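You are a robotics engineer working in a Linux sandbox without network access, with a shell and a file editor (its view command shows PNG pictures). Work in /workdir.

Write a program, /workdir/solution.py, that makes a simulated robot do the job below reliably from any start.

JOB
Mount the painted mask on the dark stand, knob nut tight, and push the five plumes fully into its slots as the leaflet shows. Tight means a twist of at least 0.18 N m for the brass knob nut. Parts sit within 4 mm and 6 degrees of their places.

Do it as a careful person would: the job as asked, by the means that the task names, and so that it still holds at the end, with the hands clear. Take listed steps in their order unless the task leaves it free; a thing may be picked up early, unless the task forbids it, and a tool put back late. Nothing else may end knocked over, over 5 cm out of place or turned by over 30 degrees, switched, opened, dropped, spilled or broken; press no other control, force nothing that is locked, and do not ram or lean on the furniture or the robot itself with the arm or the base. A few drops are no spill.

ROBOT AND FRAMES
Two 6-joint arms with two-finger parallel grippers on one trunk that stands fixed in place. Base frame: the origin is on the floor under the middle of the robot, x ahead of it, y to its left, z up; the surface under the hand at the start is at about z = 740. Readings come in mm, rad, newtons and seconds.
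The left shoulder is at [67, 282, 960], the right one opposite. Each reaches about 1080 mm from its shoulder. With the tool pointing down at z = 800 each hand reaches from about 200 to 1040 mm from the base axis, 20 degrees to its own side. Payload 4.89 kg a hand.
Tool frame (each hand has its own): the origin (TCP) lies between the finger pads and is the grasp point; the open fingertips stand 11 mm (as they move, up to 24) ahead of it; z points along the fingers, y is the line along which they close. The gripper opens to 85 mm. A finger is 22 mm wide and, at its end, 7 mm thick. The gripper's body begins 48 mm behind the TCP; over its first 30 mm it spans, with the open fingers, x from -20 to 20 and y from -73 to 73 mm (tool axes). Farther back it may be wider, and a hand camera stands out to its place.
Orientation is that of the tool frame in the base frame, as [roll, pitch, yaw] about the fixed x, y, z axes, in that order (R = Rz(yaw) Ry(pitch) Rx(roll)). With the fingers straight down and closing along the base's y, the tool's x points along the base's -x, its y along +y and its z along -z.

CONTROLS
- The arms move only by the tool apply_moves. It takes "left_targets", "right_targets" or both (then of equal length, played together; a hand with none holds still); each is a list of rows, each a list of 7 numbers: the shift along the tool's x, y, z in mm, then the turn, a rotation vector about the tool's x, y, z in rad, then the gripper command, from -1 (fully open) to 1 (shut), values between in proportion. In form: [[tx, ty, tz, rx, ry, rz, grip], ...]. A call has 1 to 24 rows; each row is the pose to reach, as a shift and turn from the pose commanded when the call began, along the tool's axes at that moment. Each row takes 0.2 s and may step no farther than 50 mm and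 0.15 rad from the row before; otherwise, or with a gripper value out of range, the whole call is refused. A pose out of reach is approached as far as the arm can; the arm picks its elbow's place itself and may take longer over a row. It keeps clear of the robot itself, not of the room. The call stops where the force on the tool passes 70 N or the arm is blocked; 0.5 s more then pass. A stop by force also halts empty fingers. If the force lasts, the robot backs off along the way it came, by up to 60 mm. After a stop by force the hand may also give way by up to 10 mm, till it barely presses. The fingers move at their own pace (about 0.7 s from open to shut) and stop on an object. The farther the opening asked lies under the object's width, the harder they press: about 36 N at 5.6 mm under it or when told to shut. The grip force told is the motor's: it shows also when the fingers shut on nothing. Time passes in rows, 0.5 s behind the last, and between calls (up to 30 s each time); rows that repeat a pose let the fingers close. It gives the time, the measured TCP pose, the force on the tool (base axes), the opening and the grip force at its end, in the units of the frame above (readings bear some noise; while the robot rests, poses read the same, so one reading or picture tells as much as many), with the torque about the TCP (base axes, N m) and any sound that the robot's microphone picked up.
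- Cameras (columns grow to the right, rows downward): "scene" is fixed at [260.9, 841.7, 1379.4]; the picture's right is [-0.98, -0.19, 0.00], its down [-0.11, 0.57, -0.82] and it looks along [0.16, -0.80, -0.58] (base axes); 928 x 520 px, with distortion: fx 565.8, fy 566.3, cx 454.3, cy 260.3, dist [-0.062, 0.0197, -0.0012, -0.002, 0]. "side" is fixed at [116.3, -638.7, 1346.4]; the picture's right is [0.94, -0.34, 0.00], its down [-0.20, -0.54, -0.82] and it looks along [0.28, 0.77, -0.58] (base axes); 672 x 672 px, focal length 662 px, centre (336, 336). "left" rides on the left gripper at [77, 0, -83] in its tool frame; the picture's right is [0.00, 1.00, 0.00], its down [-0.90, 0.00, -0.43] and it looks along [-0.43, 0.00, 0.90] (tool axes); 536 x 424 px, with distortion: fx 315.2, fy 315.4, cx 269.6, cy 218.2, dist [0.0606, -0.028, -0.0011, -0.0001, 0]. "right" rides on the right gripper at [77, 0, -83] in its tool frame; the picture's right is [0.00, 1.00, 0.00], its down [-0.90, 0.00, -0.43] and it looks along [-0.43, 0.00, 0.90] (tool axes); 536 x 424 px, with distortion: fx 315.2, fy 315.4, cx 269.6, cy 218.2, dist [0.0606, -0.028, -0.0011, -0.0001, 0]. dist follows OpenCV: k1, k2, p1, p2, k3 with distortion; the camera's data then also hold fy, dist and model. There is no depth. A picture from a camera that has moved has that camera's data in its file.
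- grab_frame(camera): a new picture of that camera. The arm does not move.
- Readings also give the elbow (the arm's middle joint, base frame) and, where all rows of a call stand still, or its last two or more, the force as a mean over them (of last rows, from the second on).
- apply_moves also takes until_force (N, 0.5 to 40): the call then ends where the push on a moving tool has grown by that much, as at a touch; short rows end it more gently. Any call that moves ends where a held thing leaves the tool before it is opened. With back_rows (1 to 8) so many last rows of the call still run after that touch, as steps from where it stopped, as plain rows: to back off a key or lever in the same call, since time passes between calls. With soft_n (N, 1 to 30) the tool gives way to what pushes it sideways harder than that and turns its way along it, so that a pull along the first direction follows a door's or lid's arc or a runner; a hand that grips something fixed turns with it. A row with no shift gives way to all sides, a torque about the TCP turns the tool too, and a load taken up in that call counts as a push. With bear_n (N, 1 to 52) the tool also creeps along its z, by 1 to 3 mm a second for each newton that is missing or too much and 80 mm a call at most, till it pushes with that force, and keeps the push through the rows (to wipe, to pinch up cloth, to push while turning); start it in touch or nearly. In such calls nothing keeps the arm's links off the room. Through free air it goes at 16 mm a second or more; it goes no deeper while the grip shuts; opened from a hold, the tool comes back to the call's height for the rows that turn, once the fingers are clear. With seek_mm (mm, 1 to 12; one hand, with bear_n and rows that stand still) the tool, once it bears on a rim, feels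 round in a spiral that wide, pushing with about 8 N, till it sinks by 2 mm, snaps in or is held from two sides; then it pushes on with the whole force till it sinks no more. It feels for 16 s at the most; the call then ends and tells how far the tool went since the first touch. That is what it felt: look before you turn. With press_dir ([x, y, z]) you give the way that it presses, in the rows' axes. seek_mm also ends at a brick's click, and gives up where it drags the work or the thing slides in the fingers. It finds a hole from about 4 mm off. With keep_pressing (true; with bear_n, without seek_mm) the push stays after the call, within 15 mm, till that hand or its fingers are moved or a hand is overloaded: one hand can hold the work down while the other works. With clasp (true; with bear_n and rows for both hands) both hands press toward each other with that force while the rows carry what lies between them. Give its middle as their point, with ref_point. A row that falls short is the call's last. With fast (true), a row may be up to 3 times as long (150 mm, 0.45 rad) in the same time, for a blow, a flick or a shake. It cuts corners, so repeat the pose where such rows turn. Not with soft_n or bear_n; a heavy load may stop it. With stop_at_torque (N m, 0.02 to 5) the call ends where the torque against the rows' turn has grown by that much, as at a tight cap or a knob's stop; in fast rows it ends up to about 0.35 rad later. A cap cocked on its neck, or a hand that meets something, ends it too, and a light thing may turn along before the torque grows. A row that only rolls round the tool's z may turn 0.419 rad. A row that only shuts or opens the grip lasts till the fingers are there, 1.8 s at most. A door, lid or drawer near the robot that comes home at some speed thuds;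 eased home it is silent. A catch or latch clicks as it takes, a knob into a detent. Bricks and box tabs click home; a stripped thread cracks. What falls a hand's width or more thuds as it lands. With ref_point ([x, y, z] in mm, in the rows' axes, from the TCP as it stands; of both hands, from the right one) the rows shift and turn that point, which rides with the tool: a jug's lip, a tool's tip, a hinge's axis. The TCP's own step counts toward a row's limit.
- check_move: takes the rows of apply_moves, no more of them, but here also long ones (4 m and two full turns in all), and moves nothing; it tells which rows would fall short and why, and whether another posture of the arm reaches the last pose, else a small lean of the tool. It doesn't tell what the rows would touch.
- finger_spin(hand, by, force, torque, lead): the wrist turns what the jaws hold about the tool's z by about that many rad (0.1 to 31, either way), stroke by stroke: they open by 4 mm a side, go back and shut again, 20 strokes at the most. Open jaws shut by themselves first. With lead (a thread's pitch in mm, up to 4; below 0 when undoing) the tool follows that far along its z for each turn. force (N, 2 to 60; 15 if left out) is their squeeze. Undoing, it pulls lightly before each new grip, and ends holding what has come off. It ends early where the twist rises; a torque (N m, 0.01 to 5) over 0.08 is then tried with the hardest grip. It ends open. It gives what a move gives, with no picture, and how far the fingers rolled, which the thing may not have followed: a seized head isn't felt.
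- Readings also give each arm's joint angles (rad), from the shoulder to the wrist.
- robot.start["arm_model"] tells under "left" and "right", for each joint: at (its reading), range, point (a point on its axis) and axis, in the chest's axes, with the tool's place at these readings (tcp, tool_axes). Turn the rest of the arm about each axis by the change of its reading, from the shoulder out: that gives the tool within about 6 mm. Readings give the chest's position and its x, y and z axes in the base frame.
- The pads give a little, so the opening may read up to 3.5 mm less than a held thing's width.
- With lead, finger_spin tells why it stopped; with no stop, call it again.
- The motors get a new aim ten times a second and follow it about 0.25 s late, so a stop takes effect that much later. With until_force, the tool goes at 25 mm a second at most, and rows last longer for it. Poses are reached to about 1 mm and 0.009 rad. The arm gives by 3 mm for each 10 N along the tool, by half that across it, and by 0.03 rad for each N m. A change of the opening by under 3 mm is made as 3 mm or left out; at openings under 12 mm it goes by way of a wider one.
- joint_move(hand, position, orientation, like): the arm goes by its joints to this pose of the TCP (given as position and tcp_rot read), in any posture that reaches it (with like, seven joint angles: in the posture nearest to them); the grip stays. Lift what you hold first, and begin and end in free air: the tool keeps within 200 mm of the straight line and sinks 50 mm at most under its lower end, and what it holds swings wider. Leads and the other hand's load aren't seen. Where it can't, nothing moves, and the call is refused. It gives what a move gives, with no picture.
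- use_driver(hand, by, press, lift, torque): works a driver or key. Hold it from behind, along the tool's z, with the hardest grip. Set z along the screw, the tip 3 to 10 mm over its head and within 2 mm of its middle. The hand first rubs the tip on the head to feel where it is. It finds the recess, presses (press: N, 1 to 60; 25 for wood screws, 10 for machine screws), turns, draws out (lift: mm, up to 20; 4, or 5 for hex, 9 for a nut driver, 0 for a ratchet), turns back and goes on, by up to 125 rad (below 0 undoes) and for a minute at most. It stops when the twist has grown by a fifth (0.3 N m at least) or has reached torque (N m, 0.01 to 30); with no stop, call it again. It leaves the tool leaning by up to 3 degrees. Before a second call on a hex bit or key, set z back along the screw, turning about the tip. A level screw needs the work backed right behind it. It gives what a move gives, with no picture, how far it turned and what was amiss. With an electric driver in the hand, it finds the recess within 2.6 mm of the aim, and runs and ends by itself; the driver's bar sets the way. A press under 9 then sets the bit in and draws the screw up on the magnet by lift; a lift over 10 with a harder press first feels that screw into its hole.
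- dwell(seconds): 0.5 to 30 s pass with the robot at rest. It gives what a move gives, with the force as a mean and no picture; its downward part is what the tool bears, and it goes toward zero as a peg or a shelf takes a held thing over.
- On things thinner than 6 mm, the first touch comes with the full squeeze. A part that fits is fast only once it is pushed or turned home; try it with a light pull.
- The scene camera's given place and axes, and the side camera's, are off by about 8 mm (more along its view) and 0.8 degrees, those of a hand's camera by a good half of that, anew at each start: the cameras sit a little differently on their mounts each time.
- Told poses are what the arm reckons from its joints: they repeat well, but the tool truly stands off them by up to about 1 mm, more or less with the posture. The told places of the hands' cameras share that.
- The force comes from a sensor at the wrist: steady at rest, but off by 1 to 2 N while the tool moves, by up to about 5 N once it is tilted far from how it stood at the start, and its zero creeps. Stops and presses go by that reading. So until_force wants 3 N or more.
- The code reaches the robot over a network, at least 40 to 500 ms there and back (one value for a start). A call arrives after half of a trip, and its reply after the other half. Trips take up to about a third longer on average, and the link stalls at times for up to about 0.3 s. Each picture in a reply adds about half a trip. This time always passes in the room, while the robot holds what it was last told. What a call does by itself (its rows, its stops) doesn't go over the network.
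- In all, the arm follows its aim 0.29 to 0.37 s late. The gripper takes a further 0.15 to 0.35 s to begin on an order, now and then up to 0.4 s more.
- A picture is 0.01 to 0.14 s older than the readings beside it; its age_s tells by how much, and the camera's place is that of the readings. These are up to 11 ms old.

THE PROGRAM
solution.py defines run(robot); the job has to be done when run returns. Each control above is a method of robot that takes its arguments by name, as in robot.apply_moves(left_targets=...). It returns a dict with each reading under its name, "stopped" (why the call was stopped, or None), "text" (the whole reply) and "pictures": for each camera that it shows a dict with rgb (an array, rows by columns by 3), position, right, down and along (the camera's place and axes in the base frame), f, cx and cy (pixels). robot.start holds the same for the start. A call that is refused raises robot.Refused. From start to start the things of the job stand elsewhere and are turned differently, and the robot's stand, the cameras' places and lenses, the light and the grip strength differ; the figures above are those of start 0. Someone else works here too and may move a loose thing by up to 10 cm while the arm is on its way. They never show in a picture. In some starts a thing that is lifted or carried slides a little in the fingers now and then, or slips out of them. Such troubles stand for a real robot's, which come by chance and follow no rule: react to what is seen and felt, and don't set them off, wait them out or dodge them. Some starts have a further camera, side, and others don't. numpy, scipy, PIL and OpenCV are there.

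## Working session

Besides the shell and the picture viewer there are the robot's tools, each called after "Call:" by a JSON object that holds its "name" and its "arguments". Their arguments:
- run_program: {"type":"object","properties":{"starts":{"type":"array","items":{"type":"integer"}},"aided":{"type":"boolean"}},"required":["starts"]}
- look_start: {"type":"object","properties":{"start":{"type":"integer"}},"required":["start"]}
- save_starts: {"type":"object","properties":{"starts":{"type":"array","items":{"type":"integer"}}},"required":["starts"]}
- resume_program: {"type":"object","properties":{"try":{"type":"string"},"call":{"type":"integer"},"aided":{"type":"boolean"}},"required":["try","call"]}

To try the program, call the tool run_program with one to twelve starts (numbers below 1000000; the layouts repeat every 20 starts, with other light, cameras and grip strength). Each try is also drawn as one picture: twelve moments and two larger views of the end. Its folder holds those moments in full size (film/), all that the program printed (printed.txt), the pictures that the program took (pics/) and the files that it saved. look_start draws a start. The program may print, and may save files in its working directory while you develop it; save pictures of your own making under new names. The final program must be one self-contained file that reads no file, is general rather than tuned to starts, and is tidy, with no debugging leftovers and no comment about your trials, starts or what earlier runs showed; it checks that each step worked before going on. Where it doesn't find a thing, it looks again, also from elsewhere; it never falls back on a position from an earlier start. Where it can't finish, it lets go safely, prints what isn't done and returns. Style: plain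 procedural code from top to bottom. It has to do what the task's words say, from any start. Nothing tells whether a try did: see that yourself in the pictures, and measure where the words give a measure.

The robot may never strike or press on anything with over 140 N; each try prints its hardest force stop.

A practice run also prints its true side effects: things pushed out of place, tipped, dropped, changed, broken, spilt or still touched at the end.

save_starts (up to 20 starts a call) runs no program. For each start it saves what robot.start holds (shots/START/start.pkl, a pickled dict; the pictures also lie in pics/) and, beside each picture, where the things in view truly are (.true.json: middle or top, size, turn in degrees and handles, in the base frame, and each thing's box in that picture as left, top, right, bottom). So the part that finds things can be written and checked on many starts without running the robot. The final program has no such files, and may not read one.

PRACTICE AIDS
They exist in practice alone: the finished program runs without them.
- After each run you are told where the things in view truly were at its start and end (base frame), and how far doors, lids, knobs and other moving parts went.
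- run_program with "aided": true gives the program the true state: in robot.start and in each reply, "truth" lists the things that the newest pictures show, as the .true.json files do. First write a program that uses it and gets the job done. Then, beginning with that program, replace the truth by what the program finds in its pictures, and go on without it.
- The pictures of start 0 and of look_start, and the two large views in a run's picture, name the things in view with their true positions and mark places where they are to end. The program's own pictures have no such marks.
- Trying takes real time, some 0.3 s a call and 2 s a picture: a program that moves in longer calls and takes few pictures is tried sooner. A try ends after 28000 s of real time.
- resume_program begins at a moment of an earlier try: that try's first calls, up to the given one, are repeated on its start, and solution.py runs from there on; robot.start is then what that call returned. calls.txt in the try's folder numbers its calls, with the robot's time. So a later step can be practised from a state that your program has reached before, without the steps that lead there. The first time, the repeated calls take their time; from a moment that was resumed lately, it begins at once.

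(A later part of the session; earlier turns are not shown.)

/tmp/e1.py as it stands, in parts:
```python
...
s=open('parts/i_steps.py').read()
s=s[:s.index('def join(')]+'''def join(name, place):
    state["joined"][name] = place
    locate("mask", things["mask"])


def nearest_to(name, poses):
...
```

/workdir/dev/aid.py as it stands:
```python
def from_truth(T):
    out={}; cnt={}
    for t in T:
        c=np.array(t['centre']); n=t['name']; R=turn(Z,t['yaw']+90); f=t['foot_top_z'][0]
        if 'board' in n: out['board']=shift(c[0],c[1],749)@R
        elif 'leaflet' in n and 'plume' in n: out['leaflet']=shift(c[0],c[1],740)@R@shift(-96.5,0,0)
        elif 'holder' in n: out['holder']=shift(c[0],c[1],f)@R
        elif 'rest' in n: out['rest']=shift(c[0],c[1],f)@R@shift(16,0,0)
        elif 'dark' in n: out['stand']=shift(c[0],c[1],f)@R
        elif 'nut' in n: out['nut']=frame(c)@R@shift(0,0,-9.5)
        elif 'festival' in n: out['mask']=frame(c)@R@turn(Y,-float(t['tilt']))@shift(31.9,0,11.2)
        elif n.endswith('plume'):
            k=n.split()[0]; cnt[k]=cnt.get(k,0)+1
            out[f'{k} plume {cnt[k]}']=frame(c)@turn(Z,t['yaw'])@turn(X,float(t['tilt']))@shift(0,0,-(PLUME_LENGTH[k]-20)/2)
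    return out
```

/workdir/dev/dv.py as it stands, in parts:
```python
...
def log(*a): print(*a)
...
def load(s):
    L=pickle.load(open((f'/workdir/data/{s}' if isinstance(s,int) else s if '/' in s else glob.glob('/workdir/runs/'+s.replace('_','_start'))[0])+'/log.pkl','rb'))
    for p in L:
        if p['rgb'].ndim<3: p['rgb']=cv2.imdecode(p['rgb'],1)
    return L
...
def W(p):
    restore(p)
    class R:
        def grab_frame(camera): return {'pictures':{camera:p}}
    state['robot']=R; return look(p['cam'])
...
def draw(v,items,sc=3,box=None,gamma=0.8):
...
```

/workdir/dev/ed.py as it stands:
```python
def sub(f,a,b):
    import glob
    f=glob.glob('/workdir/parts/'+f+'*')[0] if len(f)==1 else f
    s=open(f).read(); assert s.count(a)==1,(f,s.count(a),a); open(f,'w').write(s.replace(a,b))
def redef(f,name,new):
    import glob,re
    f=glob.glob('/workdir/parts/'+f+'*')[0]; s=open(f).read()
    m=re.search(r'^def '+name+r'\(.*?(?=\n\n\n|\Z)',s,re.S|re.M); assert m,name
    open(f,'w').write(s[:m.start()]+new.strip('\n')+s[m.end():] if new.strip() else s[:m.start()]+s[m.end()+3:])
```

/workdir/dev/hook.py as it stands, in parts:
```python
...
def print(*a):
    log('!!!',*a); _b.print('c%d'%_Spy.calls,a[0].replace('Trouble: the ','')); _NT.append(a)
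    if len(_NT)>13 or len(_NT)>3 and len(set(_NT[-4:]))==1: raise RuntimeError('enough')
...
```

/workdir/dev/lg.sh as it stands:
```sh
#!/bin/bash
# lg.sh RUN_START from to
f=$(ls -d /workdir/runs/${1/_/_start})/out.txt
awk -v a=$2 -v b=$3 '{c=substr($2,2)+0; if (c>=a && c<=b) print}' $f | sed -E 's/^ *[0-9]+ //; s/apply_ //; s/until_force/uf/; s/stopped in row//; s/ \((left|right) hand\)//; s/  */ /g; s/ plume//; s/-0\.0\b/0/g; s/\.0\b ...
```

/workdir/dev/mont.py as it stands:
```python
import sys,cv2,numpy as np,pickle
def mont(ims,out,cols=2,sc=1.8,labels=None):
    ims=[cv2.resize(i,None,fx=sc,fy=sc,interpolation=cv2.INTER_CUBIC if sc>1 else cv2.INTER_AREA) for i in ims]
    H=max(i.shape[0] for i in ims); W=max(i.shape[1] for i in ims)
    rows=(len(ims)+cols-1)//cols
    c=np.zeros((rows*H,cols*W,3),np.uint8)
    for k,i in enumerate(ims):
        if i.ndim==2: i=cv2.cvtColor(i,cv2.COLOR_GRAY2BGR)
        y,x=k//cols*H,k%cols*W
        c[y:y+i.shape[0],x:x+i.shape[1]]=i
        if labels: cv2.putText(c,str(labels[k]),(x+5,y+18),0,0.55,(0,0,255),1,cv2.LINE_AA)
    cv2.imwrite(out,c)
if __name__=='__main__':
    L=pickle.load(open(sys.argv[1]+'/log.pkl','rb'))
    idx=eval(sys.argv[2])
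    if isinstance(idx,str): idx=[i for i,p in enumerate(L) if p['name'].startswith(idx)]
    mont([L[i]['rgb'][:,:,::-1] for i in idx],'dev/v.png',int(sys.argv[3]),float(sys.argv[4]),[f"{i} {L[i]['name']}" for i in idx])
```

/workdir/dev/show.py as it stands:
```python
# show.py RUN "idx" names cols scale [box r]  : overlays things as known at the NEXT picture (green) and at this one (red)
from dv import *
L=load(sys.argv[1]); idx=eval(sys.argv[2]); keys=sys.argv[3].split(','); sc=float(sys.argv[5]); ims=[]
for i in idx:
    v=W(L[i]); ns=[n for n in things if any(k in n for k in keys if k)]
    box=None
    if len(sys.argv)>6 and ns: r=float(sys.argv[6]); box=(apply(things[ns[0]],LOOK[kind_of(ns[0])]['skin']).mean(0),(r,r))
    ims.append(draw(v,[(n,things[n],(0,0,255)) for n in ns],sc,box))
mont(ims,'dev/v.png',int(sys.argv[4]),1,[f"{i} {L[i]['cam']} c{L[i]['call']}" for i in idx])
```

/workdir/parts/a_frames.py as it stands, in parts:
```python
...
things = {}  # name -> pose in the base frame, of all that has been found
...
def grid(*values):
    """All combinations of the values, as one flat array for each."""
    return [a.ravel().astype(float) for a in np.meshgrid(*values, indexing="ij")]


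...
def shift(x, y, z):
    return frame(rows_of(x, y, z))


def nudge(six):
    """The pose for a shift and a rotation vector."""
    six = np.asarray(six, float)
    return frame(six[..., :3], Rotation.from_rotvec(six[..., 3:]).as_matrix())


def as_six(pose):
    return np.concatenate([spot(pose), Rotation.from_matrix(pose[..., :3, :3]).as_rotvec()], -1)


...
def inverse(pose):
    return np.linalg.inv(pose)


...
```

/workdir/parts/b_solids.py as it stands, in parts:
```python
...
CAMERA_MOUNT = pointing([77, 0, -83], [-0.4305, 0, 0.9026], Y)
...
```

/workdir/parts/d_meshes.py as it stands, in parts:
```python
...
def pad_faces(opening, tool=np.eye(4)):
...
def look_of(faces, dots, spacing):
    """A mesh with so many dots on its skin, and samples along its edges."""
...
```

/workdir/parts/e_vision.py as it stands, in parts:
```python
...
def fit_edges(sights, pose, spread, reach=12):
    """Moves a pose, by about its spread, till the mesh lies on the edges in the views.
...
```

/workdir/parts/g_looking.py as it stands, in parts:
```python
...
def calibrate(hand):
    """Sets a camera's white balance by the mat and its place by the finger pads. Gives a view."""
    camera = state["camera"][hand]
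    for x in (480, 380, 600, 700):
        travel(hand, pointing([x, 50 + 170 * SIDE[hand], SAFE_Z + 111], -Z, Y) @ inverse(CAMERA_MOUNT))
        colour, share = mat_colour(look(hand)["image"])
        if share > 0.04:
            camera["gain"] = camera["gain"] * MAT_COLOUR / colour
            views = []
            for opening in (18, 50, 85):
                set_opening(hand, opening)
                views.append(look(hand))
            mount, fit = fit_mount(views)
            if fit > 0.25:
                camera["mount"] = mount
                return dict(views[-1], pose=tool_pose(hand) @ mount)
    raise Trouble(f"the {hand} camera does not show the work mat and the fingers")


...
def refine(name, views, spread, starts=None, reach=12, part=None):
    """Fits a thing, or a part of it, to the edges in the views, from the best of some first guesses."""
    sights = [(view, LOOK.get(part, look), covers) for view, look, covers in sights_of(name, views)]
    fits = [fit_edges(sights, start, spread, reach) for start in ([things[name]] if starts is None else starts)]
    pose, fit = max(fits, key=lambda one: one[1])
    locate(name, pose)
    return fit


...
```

```bash
cd /workdir && cat parts/e_vision.py parts/d_meshes.py
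```

```text
# ---------------------------------------------------------------- pictures

MAT_COLOUR = np.array([111.0, 124.0, 126.0])


def view_of(hand, picture):
    """A hand camera's picture without distortion, and how the arms stood for it."""
    lens = np.array([[picture["f"], 0, picture["cx"]], [0, picture.get("fy", picture["f"]), picture["cy"]], Z])
    size = picture["rgb"].shape[1::-1]
    maps = cv2.initUndistortRectifyMap(lens, np.array(picture.get("dist", np.zeros(5))), None, lens, size, cv2.CV_32F)
    image = cv2.remap(np.asarray(picture["rgb"]), *maps, cv2.INTER_CUBIC, borderMode=cv2.BORDER_REPLICATE)
    camera = state["camera"][hand]
    links = arm_layout(OTHER[hand], joints_now(OTHER[hand])[None])[1][3:]
    return {"hand": hand, "image": image * camera["gain"].astype(np.float32), "lens": lens, "size": np.array(size),
            "pose": tool_pose(hand) @ camera["mount"], "tools": {one: tool_pose(one) for one in HANDS},
            "opening": opening_now(hand),
            "robot": hand_boxes("left") + hand_boxes("right") + [bar(a[0], b[0], X + Y, r, r) for a, b, r in links]}


def project(view, points):
    """Pixels and depths of points in the base frame."""
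    local = apply(inverse(view["pose"]), points) @ view["lens"].T
    return local[..., :2] / np.maximum(local[..., 2:], 5), local[..., 2]


def inside(view, pixels, border=0):
    return ((pixels >= border) & (pixels <= view["size"] - 1 - border)).all(-1)


def sample(image, pixels):
    return cv2.remap(image, pixels.astype(np.float32), None, cv2.INTER_LINEAR, borderMode=cv2.BORDER_REPLICATE)


def mat_colour(image):
    """The commonest greyish colour in a picture, and the share of the picture that has it."""
    colours = cv2.resize(image, None, fx=0.2, fy=0.2, interpolation=cv2.INTER_AREA).reshape(-1, 3) + 1
    shades = rows_of(*(colours[:, ::2] / colours[:, 1:2]).T, np.log(colours[:, 1]) / 6)
    warmth = colours[:, 0] / colours[:, 2]
    greyish = np.flatnonzero((warmth > 0.7) & (warmth < 1.25) & (colours[:, 1] > 60))[::10]
    if not len(greyish):
        return MAT_COLOUR, 0
    alike = cdist(shades[greyish], shades) < 0.03
    alike = alike[np.argmax(alike.sum(1) / warmth[greyish] ** 3)]
    return colours[alike].mean(0), alike.mean()


def ramp(values, zero, one):
    return np.clip((values - zero) / (one - zero), 0, 1)


def likeness(view, paint):
    """How much each pixel looks like a paint, from 0 to 1."""
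    if "paints" not in view:
        smooth = cv2.GaussianBlur(view["image"], (0, 0), 0.7)
        hue, rich, light = cv2.split(cv2.cvtColor(smooth, cv2.COLOR_RGB2HSV))
        hue = (hue + 130) % 360 - 130
        warm = ramp(hue, 18, 26) * ramp(hue, 75, 62)
        golden = ramp(rich + 0.02 * np.minimum(hue - 38, 8), 0.44, 0.58)
        mat = ramp(hue, 80, 130) * ramp(hue, 225, 210) * ramp(rich, 0.02, 0.06)
        wood = warm * (1 - golden) * ramp(rich, 0.12, 0.22) * ramp(light, 40, 70)
        paints = {
            "mat": mat, "wood": wood, "ground": np.maximum(mat, wood), "gold": warm * golden,
            "pink": ramp(hue, -65, -50) * ramp(hue, 12, -2) * ramp(rich, 0.18, 0.28) * ramp(light, 45, 70),
            "purple": ramp(hue, -122, -110) * ramp(hue, -50, -70) * ramp(rich, 0.12, 0.24),
            "dark": ramp(hue, -125, -95) * ramp(hue, 34, 26) * ramp(light * (1 + 1.5 * rich), 165, 135),
            "white": ramp(rich, 0.32, 0.2) * ramp(light, 35, 60) * (1 - mat * ramp(rich, 0.04, 0.08)),
            "black": ramp(light, 80, 55), "steel": ramp(light, 45, 75) * ramp(rich, 0.3, 0.2),
            "any": np.full_like(mat, 0.5),
        }
        view["paints"] = {name: (255 * share).astype(np.uint8) for name, share in paints.items()}
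    return view["paints"][paint] * np.float32(1 / 255)


# ---------------------------------------------------------------- fitting a mesh to edges

def drawn_edges(view, look, pose, covers):
    """The edge samples that should show in a view, and which of their two faces do."""
    eye = spot(inverse(pose) @ view["pose"])
    facing = (look["normals"] * unit(eye - look["edges"])[:, None]).sum(-1) > 0.03
    sharp = (look["normals"].prod(1).sum(-1) < 0.85) | (np.ptp(look["edge paints"], axis=1) > 0)
    pixels, depth = project(view, apply(pose, look["edges"]))
    chosen = np.flatnonzero(facing.any(1) & (sharp | ~facing.all(1)) & inside(view, pixels, 4) & (depth > 30))
    chosen = chosen[~hidden(eye, look["edges"][chosen], look["triangles"])]
    chosen = chosen[~hidden(spot(view["pose"]), apply(pose, look["edges"][chosen]), covers, 4)]
    return chosen, facing[chosen]


def edge_profiles(view, look, pose, covers, offsets):
    """For each edge sample that shows: the edges found across it, and how it moves with the pose."""
    chosen, facing = drawn_edges(view, look, pose, covers)
    if not len(chosen):
        return np.zeros((0, len(offsets))), np.zeros((0, 6)), np.zeros(0), chosen
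    points = look["edges"][chosen]
    pixels, depth = project(view, apply(pose, points))
    along = project(view, apply(pose, points + look["along"][chosen]))[0] - pixels
    across = unit(along)[:, ::-1] * [1, -1]
    moved = project(view, apply(pose @ nudge(np.eye(6) / 1000), points))[0] - pixels
    slopes = 1000 * (moved * across).sum(-1).T
    lines = pixels[:, None] + offsets[:, None] * across[:, None]
    image = np.log(cv2.GaussianBlur(view["image"], (0, 0), 0.5) + 80)
    step = sum(way * sample(image, lines + (0.6 * way * across + k * unit(along))[:, None])
               for way in (1, -1) for k in (-1.2, 0, 1.2))
    step = (length(step) / 3).astype(np.float32)
    found = step / (step + 0.06) * (step / (cv2.dilate(step, np.ones((1, 5))) + 1e-6)) ** 3
    paints = np.array([sample(likeness(view, paint), lines) for paint in look["palette"]])
    for side, way in enumerate((3, -3)):
        own = paints[look["edge paints"][chosen, side], np.arange(len(chosen))]
        fits = (0.25 + 0.75 * np.roll(own, -way, 1)) * (1 - 0.4 * np.roll(own, way, 1))
        found *= np.where(facing[:, side, None], fits, 1) ** (1 / facing.sum(1, keepdims=True))
    return found, slopes, length(along) * np.sqrt(depth / 150) / 2, chosen


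def best_shift(found, slopes, weights, offsets, spread):
    """Searches widely for the change of pose that puts most edge samples on edges."""
    random = state["random"]
    some = random.permutation(len(found))[:500]
    found, slopes, weights = found[some], slopes[some], weights[some] * weights.sum() / weights[some].sum()
    pool = random.normal(0, 1.3 * spread, (1500, 6))
    pool[0] = 0
    for width in (3, 2.4, 1.8, 1.4, 1, 0.8, 0.6, 0.6):
        wide = cv2.GaussianBlur(found, (31, 1), 2 * width) * 2 * width
        columns = np.clip(2 * (pool @ slopes.T - offsets[0]) + 0.5, 0, len(offsets) - 1).astype(int)
        score = wide[np.arange(len(wide)), columns] @ weights - ((pool / spread) ** 2).sum(1) / 2
        best = pool[np.argsort(-score)[:int(25 * width)]]
        stiffness = 2 * slopes.T @ slopes / len(slopes) / width ** 2 + np.diag(4 / spread ** 2)
        jitter = random.normal(size=(800, 6)) @ np.linalg.inv(np.linalg.cholesky(stiffness))
        pool = np.concatenate([best, random.choice(best, 800) + jitter * random.random((800, 1))])
    return best[0]


def fit_edges(sights, pose, spread, reach=12):
    """Moves a pose, by about its spread, till the mesh lies on the edges in the views.

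    Sights are (view, look, covering triangles). Gives the pose and how well the edges fit.
    """
    spread, start = np.array(spread, float), pose
    for span in (reach, reach / 2, 3):
        offsets = np.arange(-span - 2, span + 2.1, 0.5, dtype=np.float32)
        parts = [edge_profiles(view, look, pose, covers, offsets) for view, look, covers in sights]
        found, slopes, weights, _ = [np.concatenate(column) for column in zip(*parts)]
        if len(found) < 12:
            return start, 0.0
        found[:, :3] = found[:, -3:] = 0
        so_far = as_six(inverse(start) @ pose)
        six = best_shift(found, slopes, weights, offsets, spread * span / reach) if span > 3 else np.zeros(6)
        for _ in range(8):
            misses = offsets - (slopes @ six)[:, None].astype(np.float32)
            near = found * np.exp(-np.minimum(misses ** 2 / 1.5, 40))
            pull = near.sum(1) + 1e-9
            trust = 0.5 * weights * pull ** 2 / (pull ** 2 + 0.2)
            wanted = 1.3 * (near * misses).sum(1) / pull
            six = six + np.linalg.solve(slopes.T * trust @ slopes + np.diag(spread ** -2),
                                        slopes.T @ (trust * wanted) - (so_far + six) / spread ** 2)
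        pose = pose @ nudge(six)
    return pose, near.max(1) @ weights / weights.sum()


def fit_mount(views):
    """Where a hand camera truly sits, from how it sees the finger pads."""
    sights = [(dict(view, pose=np.eye(4)), look_of(pad_faces(view["opening"], inverse(CAMERA_MOUNT)), 1, 0.8),
               np.zeros((0, 3, 3))) for view in views]
    error, fit = fit_edges(sights, np.eye(4), [3, 3, 5, 0.005, 0.005, 0.005], 36)
    return CAMERA_MOUNT @ inverse(error), fit


def sights_of(name, views):
    """The views of a thing, each with its look and the triangles that may cover it."""
    look = LOOK[kind_of(name)]
    if holder_of(name) and kind_of(name) in PLUME_LENGTH:
        squashed = 1 - 0.1 * abs(state["in hand"][holder_of(name)][1, :3])
        look = dict(look, **{key: look[key] * squashed for key in ("triangles", "skin", "edges")})
    others = [apply(pose, LOOK[kind_of(other)]["triangles"]) for other, pose in things.items()
              if other not in (name, "board")]
    return [(view, look, np.concatenate(others + [triangles_of(box_quads(view["robot"]))])) for view in views]


# ---------------------------------------------------------------- how the things look
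# Each look is a mesh of painted four-sided faces. Faces painted "mat" or "ground" are a margin
# of what the thing stands on.

def loft(rings, paints):
    """The faces between rings of points, and their paints."""
    beside = np.roll(rings, -1, 1)
    quads = np.stack([rings[:-1], beside[:-1], beside[1:], rings[1:]], 2)
    return quads.reshape(-1, 4, 3), np.broadcast_to(paints, quads.shape[:2]).ravel()


def pile(sections, paints, pose=np.eye(4)):
    """Faces over rectangles given as (z, half x, half y)."""
    rings = np.array([[(a, b, z), (-a, b, z), (-a, -b, z), (a, -b, z)] for z, a, b in sections], float)
    return loft(apply(pose, rings), np.array(paints.split())[:, None])


def lathe(sections, paints, sides=24):
    """Faces over circles given as (z, radius)."""
    angles = np.arange(sides) * 2 * np.pi / sides
    rings = np.array([rows_of(r * np.cos(angles), r * np.sin(angles), z) for z, r in sections])
    return loft(rings, np.array(paints.split())[:, None])


def slab(one, paints):
    pose, (a, b, c) = one
    return pile([(-c, a, 0), (-c, a, b), (c, a, b), (c, a, 0)], paints, pose)


def shell_faces():
    ends = np.array([0, 5, 10, 17, 24, 32, 42, 52, 61, 70, 79, 87, SHELL_END - 1.2, SHELL_END])
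    ends, rings, paints = np.r_[-ends[:0:-1], ends], [], []
    for y in ends:
        low, high = shell_bottom(y), shell_top(y)
        eye = np.interp(abs(y), [17, 61, SHELL_END], [-25, -16, -12])
        wide = np.interp(abs(y), [17, 24, 32, 42, 52, 61], [0, 5.5, 9.3, 10, 7, 0])
        brow = np.interp(abs(y), [0, 10, 17, 70, SHELL_END], [-18, -7, -4, -2.5, 2])
        crown = min(np.interp(abs(y), [0, 17, 24, 52, 61, 87], [-7, 7, 9, 10, 13, 30]), high - 2.3)
        front = [low, low + 2.5, low + 8, eye - wide, eye + wide, brow, crown, high - 2.3, high]
        rings.append([shell_point(y, z, -1.15 if abs(y) < SHELL_END else 1.1) for z in front]
                     + [shell_point(y, z, 1.15) for z in (high, low)])
    for y in abs(ends[1:] + ends[:-1]) / 2:
        paints.append(f"gold purple white any white gold {'pink' if y < 10 else 'purple'} gold gold white gold".split())
    paints[0] = paints[-1] = ["gold"] * 11
    return loft(np.array(rings), np.array(paints))


def mask_faces():
    socket = [(-23, 6.7, 0), (-23, 6.7, 4.8), (0, 6.7, 4.8), (-3, 4.6, 2.7), (-20, 4.6, 2.7)]
    hub = [(0, 5.3, 5.3), (0, 13, 13), (HUB_HEIGHT, 13, 13), (HUB_HEIGHT, 5.3, 5.3), (0, 5.3, 5.3)]
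    return [shell_faces(), pile(hub, "wood"), slab(box((-62, -13), (-11, 11), (0, 7)), "wood")] + [
        pile(socket, "gold gold gold any", slot_frame(angle)) for angle, _ in SLOTS]


def plume_faces(colour):
    vane = [(z, half, 1.3) for z, half in zip(*vane_outline(colour))]
    return [pile([(-TANG, 1.9, 0), (-TANG, 1.9, 1.5), (-17, 3.55, 1.5), (0, 3.55, 1.5)], "wood"),
            pile([(0, 7.1, 0), (0, 7.1, 5.9), (13, 7.1, 5.9), (FERRULE, 5.4, 1.4), (FERRULE, 5.4, 0)], "gold"),
            pile(vane, "gold" if colour == "yellow" else colour)]


def pad_faces(opening, tool=np.eye(4)):
    faces = []
    for side in (0, 180):
        pose = tool @ turn(Z, side) @ shift(0, opening / 2, fingertip(opening))
        outline = [(-37.4, 0), (-37.4, 10.9), (-5, 10.9), (-3.1, 10.6), (-1.5, 9.6), (0, 6.5), (0, 0)]
        for middle, half, paint in ((0.75, 0.65, "black"), (4.05, 2.65, "steel")):
            faces.append(pile([(z, a, half) for z, a in outline], paint, pose @ shift(0, middle, 0)))
    return faces


def triangles_of(quads):
    triangles = np.concatenate([quads[:, :3], quads[:, [0, 2, 3]]])
    return triangles[length(np.cross(*(triangles[:, 1:] - triangles[:, :1]).swapaxes(0, 1))) > 0.1]


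def hidden(eye, points, triangles, slack=0.6):
    """Which points lie more than so far behind one of the triangles, as seen from the eye."""
    corners, rays = triangles - eye, points - eye
    corners = corners[np.linalg.det(corners) < -1e-3]
    rays = (rays - slack * unit(rays)).astype(np.float32)
    a, b, c = np.linalg.inv(corners).transpose(2, 0, 1).astype(np.float32) @ rays.T
    return ((a >= 0) & (b >= 0) & (c >= 0) & (a + b + c > 1)).any(0)


def edge_samples(quads, normals, paints, spacing):
    """Points along the edges of a mesh, each with the edge's direction and its two faces."""
    sides, found = {}, []
    for face, quad in enumerate(quads):
        for a, b in zip(quad, np.roll(quad, -1, 0)):
            sides[tuple(np.r_[a, b].round(3))] = face
    random = np.random.default_rng(0)
    for key, face in sides.items():
        a, b, other = np.array(key[:3]), np.array(key[3:]), sides.get(key[3:] + key[:3], -1)
        if other > face and (normals[face] @ normals[other] < 0.999 or paints[face] != paints[other]):
            count = int(length(b - a) / spacing + random.random())
            found += [(a + (b - a) * (k + 0.5) / count, unit(b - a), (face, other)) for k in range(count)]
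    return [np.array(column) for column in zip(*found)]


def look_of(faces, dots, spacing):
    """A mesh with so many dots on its skin, and samples along its edges."""
    quads, names = [np.concatenate(column) for column in zip(*faces)]
    normals = np.cross(quads[:, 2] - quads[:, 0], quads[:, 3] - quads[:, 1]) / 2
    quads, names, normals = [a[length(normals) > 0.01] for a in (quads, names, normals)]
    palette, paints = np.unique(names, return_inverse=True)
    areas, normals, triangles = length(normals), unit(normals), triangles_of(quads)
    counter = np.arange(dots) + 0.5
    on = np.searchsorted(np.cumsum(areas), counter * areas.sum() / dots)
    u, v = (counter * 0.7549 % 1)[:, None], (counter * 0.5698 % 1)[:, None]
    a, b, c, d = quads[on].swapaxes(0, 1)
    skin = (a + u * (b - a)) * (1 - v) + (d + u * (c - d)) * v
    shown = np.array([np.maximum(normals[on] @ way, 0) * ~hidden(2000 * way, skin, triangles) for way in WAYS])
    points, along, sides = edge_samples(quads, normals, paints, spacing)
    return {"quads": quads, "paints": paints, "palette": palette.tolist(), "triangles": triangles,
            "skin": skin, "skin paints": paints[on], "shown": shown * areas.sum() / dots,
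            "edges": points, "along": along, "normals": normals[sides], "edge paints": paints[sides]}


WAYS = np.unique(unit(rows_of(*grid(*[[-1, -0.4, 0, 0.4, 1]] * 3))).round(4), axis=0)
WAYS = WAYS[length(WAYS) > 0.5]
PEG = pile([(STAND_SEAT, 4.9, 0), (STAND_SEAT, 4.9, 4.9), (128, 4.9, 4.9), (131, 3, 3), (131, 3, 0)], "gold")
STUD = lathe([(131, 3), (143, 3), (STUD_TOP, 2.1), (STUD_TOP, 0)], "gold", 16)
LOOK = {
    "peg": look_of([PEG], 1, 0.8),
    "stud": look_of([STUD], 1, 0.8),
    "board": look_of([pile([(-9, 185, 425), (-9, 160, 400), (0, 160, 400), (0, 90, 330)], "wood any mat")], 500, 8),
    "leaflet": look_of([slab(SOLID["leaflet"][0], "white")], 900, 12),
    "holder": look_of([pile([(0, 49, 130), (0, 34, 115), (26, 34, 115), (26, 34, 0)], "mat wood wood")], 350, 4),
    "rest": look_of([pile([(0, 60, 64), (0, 46, 50), (14, 46, 50), (14, 46, 0)], "mat wood wood", shift(-15.5, 0, 0)),
                     lathe([(14, 8.5), (72, 8.5), (REST_SEAT, 12), (REST_SEAT, 0)], "wood", 12),
                     slab(box((-5, 5), (-5, 5), (REST_SEAT, 101)), "wood")], 350, 3),
    "stand": look_of([lathe([(0, 75), (0, 62), (11.9, 62), (15, 55), (18, 17), (30, 10), (98, 7.5), (108, 13),
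                             (STAND_SEAT, 13), (STAND_SEAT, 0)], "ground" + " dark" * 8, 30), PEG, STUD], 400, 1.5),
    "nut": look_of([lathe([(0, 0), (0, 3), (0, 11.7), (2.4, 13.9), (15.2, 13.9), (17.3, 12), (NUT_HEIGHT, 0)],
                          "black" + " gold" * 5)], 400, 1.5),
    "mask": look_of(mask_faces(), 900, 2.5),
    **{colour: look_of(plume_faces(colour), 320, 1.5) for colour in PLUME_LENGTH},
}
```

View /workdir/dev/v.png

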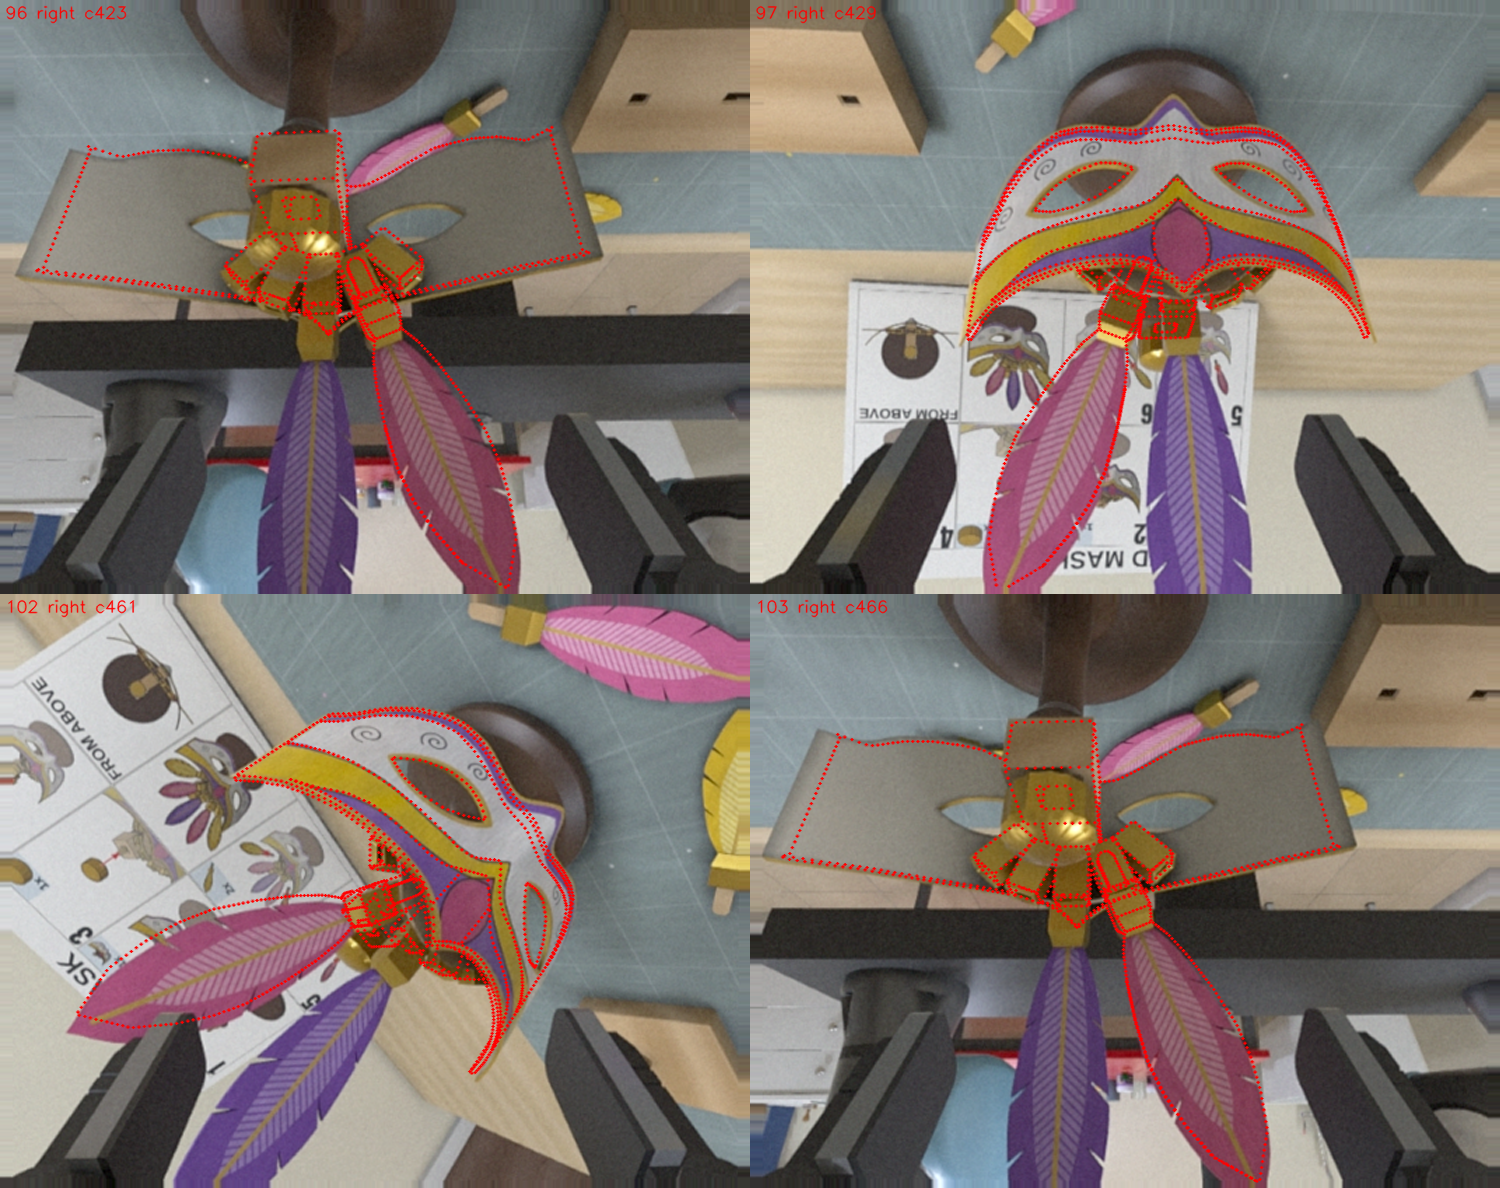

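```bash
cd /workdir && export OMP_NUM_THREADS=1 && cat dev/dv.py; grep -h "  mount" runs/*/out.txt | awk '{$1="";print}' | tr '\n' ';'
```

```text
import sys,glob,pickle,time; sys.path.insert(0,'/workdir/dev')
for _f in sorted(glob.glob('/workdir/parts/*.py'))+['/workdir/dev/aid.py']: exec(compile(open(_f).read(),_f,'exec'))
from mont import mont
np.set_printoptions(precision=2,suppress=True,linewidth=200)
def log(*a): print(*a)
def pz(T): return '(%.1f %.1f %.1f h%.1f t%.1f)'%(*spot(T),heading(T),tilt(T)) if T is not None else None
class _R: start=pickle.load(open('/workdir/shots/0/start.pkl','rb'))
wake_up(_R)
def load(s):
    L=pickle.load(open((f'/workdir/data/{s}' if isinstance(s,int) else s if '/' in s else glob.glob('/workdir/runs/'+s.replace('_','_start'))[0])+'/log.pkl','rb'))
    for p in L:
        if p['rgb'].ndim<3: p['rgb']=cv2.imdecode(p['rgb'],1)
    return L
def restore(p):
    import copy
    s,t=copy.deepcopy(p['snap']); state.update(s); state['reply']=p['read']; things.clear(); things.update(t)
def W(p):
    restore(p)
    class R:
        def grab_frame(camera): return {'pictures':{camera:p}}
    state['robot']=R; return look(p['cam'])
def told(p): return pointing(p['position'],p['along'],p['right'])
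def sift_mount(s,L,h):
    C=pickle.load(open('/workdir/dev/cal_all.pkl','rb')); M=[]
    for p in L:
        if p['cam']==h: state['reply']=p['read']; M.append(as_six(inverse(tool_pose(h)@CAMERA_MOUNT)@told(p)))
    return CAMERA_MOUNT@nudge(np.mean(M,0))@nudge(C[s,h])
def V(p,own=False):
    note(p['read'])
    if 'tool' in p: state['tool'].update(p['tool'])
    if own: state['camera']=p['camera']
    return view_of(p['cam'],p)
def draw(v,items,sc=3,box=None,gamma=0.8):
    im=cv2.resize((255*np.clip(v['image'][:,:,::-1]/255.,0,1)**gamma).astype(np.uint8),None,fx=sc,fy=sc,interpolation=cv2.INTER_CUBIC)
    for look,T,col in items:
        if isinstance(look,str): look=LOOK[kind_of(look)]
        k=drawn_edges(v,look,T,np.zeros((0,3,3)))[0]
        for u in project(v,apply(T,look['edges'][k]))[0]: cv2.circle(im,tuple(np.round(((u+.5)*sc-.5)*8).astype(int)),8,col,-1,cv2.LINE_AA,3)
    if box is not None:
        c,r=box; u=(project(v,np.array([c],float))[0][0]+.5)*sc; im=cv2.getRectSubPix(im,(int(2*r[0]*sc),int(2*r[1]*sc)),tuple(u))
    return im
def residuals(v,look,T,covers=np.zeros((0,3,3)),w=1.5):
    off=np.arange(-6,6.1,.5,dtype=np.float32); f,sl,wt,ch=edge_profiles(v,look,T,covers,off)
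    if not len(ch): return np.zeros(0),np.zeros(0),sl,ch
    f[:,:3]=f[:,-3:]=0; k=np.clip((f*np.exp(-off**2/2/w**2)).argmax(1),2,len(off)-3); r=np.arange(len(k))[:,None]; kk=k[:,None]+np.arange(-2,3)
    return (f[r,kk]*off[kk]).sum(1)/(f[r,kk].sum(1)+1e-9),f[r[:,0],k],sl,ch
def use_cal(s):
    C=pickle.load(open('/workdir/dev/cal_pad.pkl','rb'))
    for h in HANDS: state['camera'][h].update(C[s,h])
NAMES=['board','leaflet','stand','holder','mask','rest','purple plume 1','pink plume 1','pink plume 2','yellow plume 1','yellow plume 2','nut']
def terr(n,P,truth):
    k=kind_of(n); T=from_truth(truth); best=(999,999)
    for m,Q in T.items():
        if kind_of(m)!=k: continue
        if k in PLUME_LENGTH:
            c=shift(0,0,(PLUME_LENGTH[k]-20)/2); a=(np.degrees(np.arctan2(P[1,2],P[0,2])-np.arctan2(Q[1,2],Q[0,2]))+90)%180-90
            best=min(best,(length(spot(P@c-Q@c)),np.hypot(a,tilt(P)-tilt(Q))))
        elif k=='nut': c=shift(0,0,9.5); best=(length(spot(P@c-Q@c)),tilt(P))
        else:
            m={'stand':90,'holder':180}.get(k,360); best=(length(spot(P-Q)),np.hypot((heading(P)-heading(Q)+m/2)%m-m/2,tilt(P)-tilt(Q)))
    return best
 c9 mount l1,l2,l3 [-2.6 0.8 -10.8 r -0.0 -0.1 -0.4] 0.47; c17 mount r5,r6,r7 [-3.1 -0.4 -1.6 r -0.1 0.1 0.0] 0.45; c9 mount l1,l2,l3 [1.4 -2.0 -0.8 r -0.1 0.0 0.3] 0.47; c18 mount r5,r6,r7 [3.6 -2.8 -0.9 r 0.5 -0.1 -0.3] 0.47; c8 mount l1,l2,l3 [4.9 4.7 3.7 r 0.5 0.0 0.2] 0.45; c17 mount r5,r6,r7 [1.4 -4.3 2.8 r 0.3 0.1 0.2] 0.46; c9 mount l1,l2,l3 [-4.5 1.3 0.7 r -0.2 0.4 -0.0] 0.44; c18 mount r5,r6,r7 [2.9 -1.8 -0.7 r 0.1 -0.0 0.1] 0.45; c9 mount l1,l2,l3 [-1.3 -0.8 1.3 r -0.1 0.2 -0.1] 0.44; c17 mount r5,r6,r7 [-2.3 -1.7 -7.3 r 0.1 0.0 -0.2] 0.43; c8 mount l1,l2,l3 [-0.3 -1.4 0.8 r 0.0 -0.0 -0.3] 0.44; c16 mount r5,r6,r7 [4.4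 2.5 -6.0 r -0.1 -0.1 0.3] 0.45; c8 mount l1,l2,l3 [3.9 -0.8 7.2 r -0.4 0.5 0.5] 0.48; c17 mount r5,r6,r7 [-1.6 3.2 0.3 r -0.1 0.4 -0.2] 0.47; c9 mount l1,l2,l3 [0.7 4.5 -1.9 r 0.2 -0.1 0.2] 0.46; c18 mount r5,r6,r7 [0.1 -2.1 2.8 r -0.5 0.4 0.5] 0.31;
```

```bash
cd /workdir && export OMP_NUM_THREADS=1 && cat > dev/t33.py <<'E'
from dv import *
L=load('013_52'); vs=[W(L[i]) for i in (5,6,7)]
sights = [(dict(view, pose=np.eye(4)), look_of(pad_faces(view["opening"], inverse(CAMERA_MOUNT)), 1, 0.8), np.zeros((0, 3, 3))) for view in vs]
res=[]
for z in (-15,-10,-5,0,0,0,5,10,15):
    t=time.time(); e,f=fit_edges(sights, shift(0,0,z), [3, 3, 5, 0.005, 0.005, 0.005], 36)
    print(z,as_six(inverse(e))*[1,1,1,57,57,57],round(f,3),round(time.time()-t,1)); res.append((f,e))
e=max(res,key=lambda r:r[0])[1]; bad=inverse(nudge(np.array([0.1,-2.1,2.8,-.5/57,.4/57,.5/57])))
mont([draw(s[0],[(s[1],e,(0,255,0)),(s[1],bad,(0,0,255))],1.5)[330:] for s in sights],'dev/v.png',1,1,['']*3)
E
cd /workdir && python3 dev/t33.py
```

```text
-15 [-0.12 -5.19  9.98 -0.29  0.5   0.52] 0.438 0.4
-10 [-0.12 -5.18  9.98 -0.29  0.5   0.52] 0.438 0.2
-5 [-0.12 -5.18  9.98 -0.29  0.5   0.52] 0.438 0.2
0 [ 0.03 -1.54  2.2  -0.34  0.42  0.51] 0.303 0.3
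0 [ 0.07 -2.09  2.82 -0.53  0.38  0.48] 0.31 0.3
0 [-0.12 -5.18  9.98 -0.29  0.5   0.52] 0.439 0.3
5 [ 0.11 -1.24  0.79 -0.64  0.36  0.49] 0.288 0.2
10 [ 0.   -1.46  2.07 -0.33  0.43  0.52] 0.303 0.2
15 [ 0.12 -0.9   0.39 -0.52  0.36  0.49] 0.284 0.2
```

View /workdir/dev/v.png

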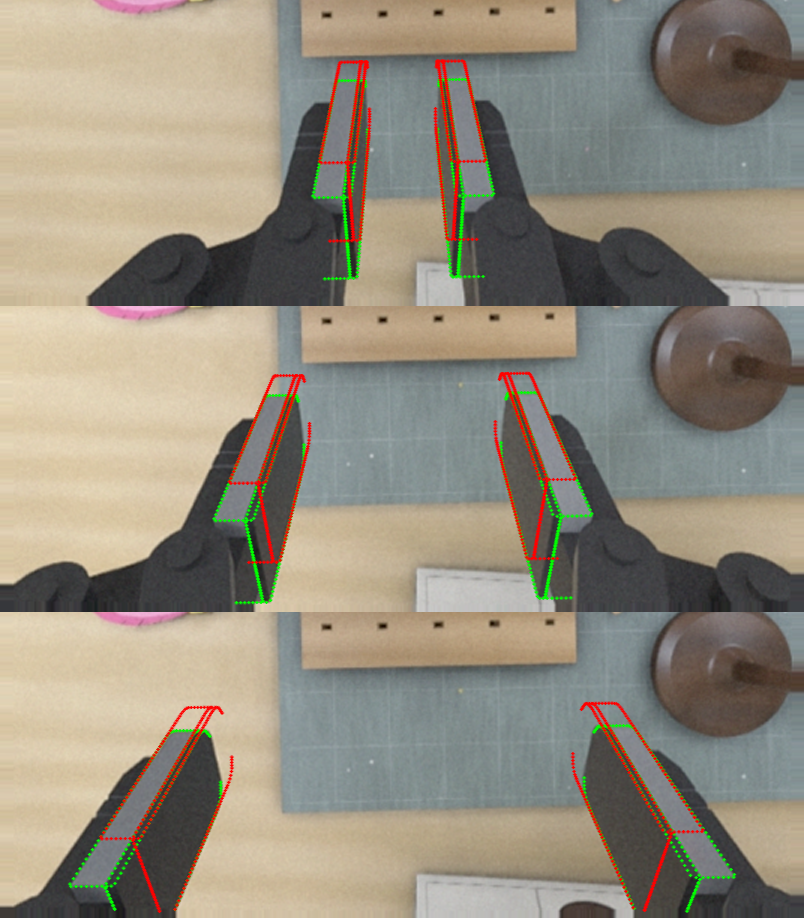

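```bash
cd /workdir && export OMP_NUM_THREADS=1 && python3 - <<'E'
exec(open('dev/ed.py').read())
sub('e','''    error, fit = fit_edges(sights, np.eye(4), [3, 3, 5, 0.005, 0.005, 0.005], 36)
''','''    starts = shift(*grid([-3, 3], [-6, 0, 6], [-14, -7, 0, 7, 14]))
    error, fit = best_fit(sights, starts, [3, 3, 5, 0.005, 0.005, 0.005], 36)
''')
sub('e','''def fit_mount(views):''','''def best_fit(sights, starts, spread, reach):
    return max((fit_edges(sights, start, spread, reach) for start in starts), key=lambda one: one[1])


def fit_mount(views):''')
sub('g','''    fits = [fit_edges(sights, start, spread, reach) for start in ([things[name]] if starts is None else starts)]
    pose, fit = max(fits, key=lambda one: one[1])
''','''    pose, fit = best_fit(sights, [things[name]] if starts is None else starts, spread, reach)
''')
sub('g','if fit > 0.25:','if fit > 0.33:')
E
cat > dev/t34.py <<'E'
from dv import *
import os
for r in sorted(glob.glob('/workdir/runs/01*')):
    if not os.path.exists(r+'/log.pkl'): continue
    L=pickle.load(open(r+'/log.pkl','rb'))[:8]
    if 'snap' not in L[0]: continue
    for p in L: p['rgb']=cv2.imdecode(p['rgb'],1)
    for ii in ((1,2,3),(5,6,7)):
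        vs=[W(L[i]) for i in ii]; t=time.time(); m,f=fit_mount(vs)
        print(r[-10:],as_six(inverse(CAMERA_MOUNT)@m)*[1,1,1,57,57,57],round(f,3),round(time.time()-t,1))
E
python3 dev/t34.py
```

```text
11_start12 [ -2.63   0.86 -10.85  -0.01  -0.12  -0.35] 0.475 7.2
11_start12 [-3.16 -0.39 -1.6  -0.11  0.1   0.02] 0.455 9.0
12_start21 [ 1.36 -2.02 -0.84 -0.07  0.01  0.28] 0.474 7.8
12_start21 [ 3.57 -2.81 -0.92  0.45 -0.1  -0.35] 0.468 7.9
12_start23 [4.87 4.76 3.64 0.55 0.02 0.19] 0.451 7.5
12_start23 [ 1.41 -4.28  2.78  0.26  0.14  0.22] 0.459 8.9
12_start32 [-4.49  1.25  0.72 -0.16  0.39 -0.01] 0.444 7.7
12_start32 [ 2.9  -1.76 -0.75  0.07 -0.03  0.07] 0.455 7.5
13_start27 [-1.25 -0.73  1.26 -0.08  0.18 -0.06] 0.439 7.9
13_start27 [-2.31 -1.72 -7.33  0.11  0.03 -0.25] 0.435 8.5
13_start29 [-0.28 -1.42  0.8   0.03 -0.01 -0.32] 0.448 8.9
13_start29 [ 4.42  2.56 -6.03 -0.07 -0.13  0.3 ] 0.452 8.1
13_start41 [ 3.94 -0.82  7.16 -0.38  0.46  0.47] 0.482 8.7
13_start41 [-1.57  3.23  0.29 -0.09  0.43 -0.21] 0.47 8.2
13_start52 [ 0.73  4.59 -1.95  0.21 -0.09  0.16] 0.462 8.7
13_start52 [-0.11 -5.19  9.98 -0.29  0.5   0.53] 0.439 7.3
```

```bash
cd /workdir && dev/lg.sh 013_29 85 125; echo; dev/lg.sh 013_29 195 230; echo; dev/lg.sh 013_29 430 500
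```

```text
c87 measure nut l29l30 (291 441 748.7 h0 t0.9) [-7.6 0.4 2 r 52.3 24 122.8] f0.44 p1.00
c92 took left nut grip 196 cost 1.5 w 28.1 32.9 F [-1.7 -0.9 -0.9] tool (298.8 445.5 779 h-149.9 t157) [-0.1 0.2 0.3 r 0.5 -0.2 -0.1] f0.46
c94 * left [298.5 444.5 938.5] F [-0.5 -0.6 -1.2] w 0 5: the held thing left the tool ['heard: thud']
c94 lose nut slipped out of the fingers (290.7 440.3 908.4 h-0.1 t0.5) pic 31
c94 !!! Trouble: the nut slipped out of the fingers.
c96 ===== screw_nut_on ()
c103 search nut (290.7 440 750 h-149.2 t40.6) q0.90 a1854
c103 offset nut [-103.5 -255.6 -141 r -29.8 -24.6 1.8]
c109 measure nut l35l36 (294 438.3 745.9 h0 t2.1) [-3.4 4.3 -0.7 r 39.3 -35.4 148.5] f0.23 p0.06
c109 lose nut is not where it was (294 438.3 745.9 h0 t2.1) pic 36
c109 !!! Trouble: the nut is not where it was.
c111 ===== screw_nut_on ()

c197 measure purple r56r57 (450.5 -265.8 746.3 h-90.1 t93) [-0.5 0.7 0.8 r -0.3 0.5 1.4] f0.52 p1.00
c203 took right purple grip 43 cost 0.6 w 12.4 32.9 F [-0.4 -0.4 -0.4] tool (457.4 -267.2 768.5 h-179.9 t177) [1.2 -0.1 -0.2 r 0 -0.1 -0.3] f0.53
c207 * right [499.4 96.1 929.3] F [1 0.9 -1.3] w 0 3: the held thing left the tool ['heard: thud']
c207 lose purple slipped out of the fingers (495.8 107.2 909.2 h4.9 t46.2) pic 58
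c207 !!! Trouble: the purple slipped out of the fingers.
c212 ===== push_plume_in (0 'purple')
c218 search purple (481.1 103.1 756.8 h-6.4 t93.2) q0.92 a7431
c218 offset purple [157.6 -173 -135.1 r -90.8 24.2 -20.6]
c223 measure purple l62l63 (482 103.7 755.5 h-6.1 t92.8) [0.9 1.3 0.8 r 0.5 -0.2 -2.6] f0.49 p1.00
c229 took right purple grip 23 cost 0 w 12.4 32.9 F [-0.1 -0.6 0.4] tool (483.2 110.5 774.4 h-96.1 t177) [0.6 1 -0.1 r -0.2 0 0.4] f0.57

c433 measure pink 2 r119r120 (269.6 -145.4 756 h8.7 t92.5) [0.1 -0.2 0.1 r 0 0 -0.6] f0.54 p1.00
c433 make_room pink 2
c437 measure yellow 1 r121r122 (278.2 -180 755.8 h-137.5 t94.4) [0.9 -2 1.2 r -6 -0.4 2.4] f0.57 p1.00
c442 * right uf=4 [290.8 -189.1 785.8] F [0.2 0.2 0.3] w 0 1: touch 
c442 touched right yellow 1 (290.8 -189.1 785.8 h150.3 t160.3) dz -4.3
c443 * right bear_n=5 [289.7 -213.2 779.6] F [0.4 2.2 4.2] w 0 
c471 search board (384 163.6 749 h-1 t0) q0.66 a817396
c471 search yellow 1 (277.8 -179.1 751.8 h-136.9 t89) q0.88 a8992
c471 search yellow 2 (232.1 -159.7 752.7 h-22.7 t85.2) q0.29 a11148
c471 !!! Trouble: the fingers find no room round the pink 2.
c474 ===== push_plume_in (22 'pink')
c474 offset pink 1 [83.7 -92.5 -179 r -19.7 -86 98.7]
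c474 offset pink 2 [-152.7 -325.3 -82.2 r -92.8 29.4 9.9]
c480 measure pink 2 r135r136 (269.4 -145.5 755.6 h8.6 t92.6) [-0.2 0.4 0 r -0.1 0 1.3] f0.56 p1.00
c480 make_room pink 2
c486 measure yellow 1 r137r138 (277.9 -180.4 755.5 h43 t94.4) [0.9 -3.7 1 r -0.1 -8.6 -179.4] f0.58 p1.00
c492 * right uf=4 [289.6 -190.2 784.6] F [-0.5 0.3 2.3] w 0 1: touch 
c492 touched right yellow 1 (289.6 -190.2 784.6 h-120.2 t159.8) dz -5.2
c493 * right bear_n=5 [278.3 -211.3 784.6] F [1.2 1.5 3.4] w 0 
```

```bash
cd /workdir && dev/lg.sh 013_29 493 530; for r in 29 41 27; do echo == $r; dev/lg.sh 013_$r 0 900 | grep -B1 -A7 make_room | grep -v offset | awk -v r=$r '{c=substr($1,2)+0; if (r!=29 || c>530) print}'; done
```

```text
c493 * right bear_n=5 [278.3 -211.3 784.6] F [1.2 1.5 3.4] w 0 
c523 search board (383.9 160.2 749 h-0.8 t0) q0.58 a898986
c523 search yellow 1 (266.9 -204.1 759.5 h42.8 t101.3) q0.87 a10060
c523 search yellow 2 (232.9 -159.4 754.6 h-24.4 t84.4) q0.27 a12678
c529 measure pink 2 r151r152 (269.3 -145.3 756.1 h8.6 t92.6) [0 -0.5 0.1 r 0 0 -0.6] f0.56 p1.00
== 29
== 41
c354 measure yellow 1 r73r74 (448.5 -108.4 756.1 h-31 t93.5) [0.1 -0.6 -1.7 r 0 -0.2 5.2] f0.59 p1.00
c354 make_room yellow 1
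c359 * right uf=4 [445.4 -121.8 784.7] F [1.4 0.8 0.8] w 0 1: touch 
c359 touched right yellow 1 (445.4 -121.8 784.7 h-180 t160) dz -5.8
c360 * right bear_n=5 [421.5 -122.3 784.5] F [2.4 0.2 4.7] w 0 
c370 search yellow 1 (422.6 -108.8 758.7 h-30 t96.3) q0.97 a5817
c375 measure yellow 1 r79r80 (423.4 -108.6 756.2 h-30.6 t93.7) [0.6 -2.5 -0.3 r -2.5 -0.4 2.3] f0.55 p1.00
c385 took left yellow 1 grip 394 cost 0 w 12.2 38.7 F [-0.3 -0.4 -0.2] tool (420.4 -114.2 776.1 h59.3 t176.2) [0.1 0 -1 r 0.1 -0.1 -0.3] f0.63
c391 load yellow 1 l82r83 [-0.1 -0.7 0.4 r -0.1 0.3 0.5] f0.44 p0.97
== 27
c287 measure pink 1 r62r63 (377.3 -32.4 755.5 h66.6 t92.5) [1.8 1.1 0.7 r 0.2 -0.6 -2.9] f0.57 p1.00
c287 make_room pink 1
c293 * right uf=4 [367 -36.7 785.6] F [-0.1 0.2 1.5] w 0 1: touch 
c293 touched right pink 1 (367 -36.7 785.6 h-120.2 t159.8) dz -4.2
c294 * right bear_n=5 [342.3 -36.5 782.1] F [1.2 -0.8 4.6] w 0 
c303 search pink 1 (365 -25.3 759.4 h-108.9 t95.4) q0.73 a7064
c310 measure pink 1 r68r69 (364.6 -26.6 755.4 h-111.2 t92.6) [2.2 -3.6 0.4 r -2.6 -1.3 13.7] f0.59 p1.00
c310 make_room pink 1
c316 * right uf=4 [353.8 -31.1 785.9] F [-0.2 0.1 1.1] w 0 1: touch 
c316 touched right pink 1 (353.8 -31.1 785.9 h-119.7 t160.1) dz -3.9
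c317 * right bear_n=5 [414.5 -64.2 775] F [-3.4 1.4 4.1] w 0 
c326 search pink 1 (373.5 -29 759 h79.2 t95.5) q0.60 a6020
c332 measure pink 1 r74r75 (373.4 -28.4 755.4 h77.4 t93) [-0.3 3.6 0.6 r 2.4 0.7 14.7] f0.56 p1.00
c332 make_room pink 1
c338 * right uf=4 [362 -33.6 786] F [-0.3 0.3 0.4] w 0 1: touch 
c338 touched right pink 1 (362 -33.6 786 h-120.1 t159.9) dz -3.7
c339 * right bear_n=5 [423.3 -66.8 775] F [-4.8 0 7.2] w 0 
c350 search pink 1 (378.9 -27.2 759.8 h90.1 t95.1) q0.83 a7486
c357 measure pink 1 r80r81 (379.2 -28 755.7 h91.4 t93) [0.3 4.3 0.1 r 2 -0.2 -14.6] f0.56 p1.00
c363 took right pink 1 grip 182 cost 4.4 w 12.8 32.6 F [-1 0.6 0.4] tool (363.2 -28.7 777.7 h-178.5 t156.8) [-0.2 0.1 0.4 r -0.2 -0.2 -0.2] f0.56
c370 load pink 1 l83r84 [-0.1 -0.3 -0.4 r 0.2 0.2 0.1] f0.49 p1.00
```

```bash
cd /workdir && export OMP_NUM_THREADS=1 && python3 dev/show.py 013_29 "[122,123,138,139,35,36]" "plume,nut" 3 1
```

```text
(no output)
```

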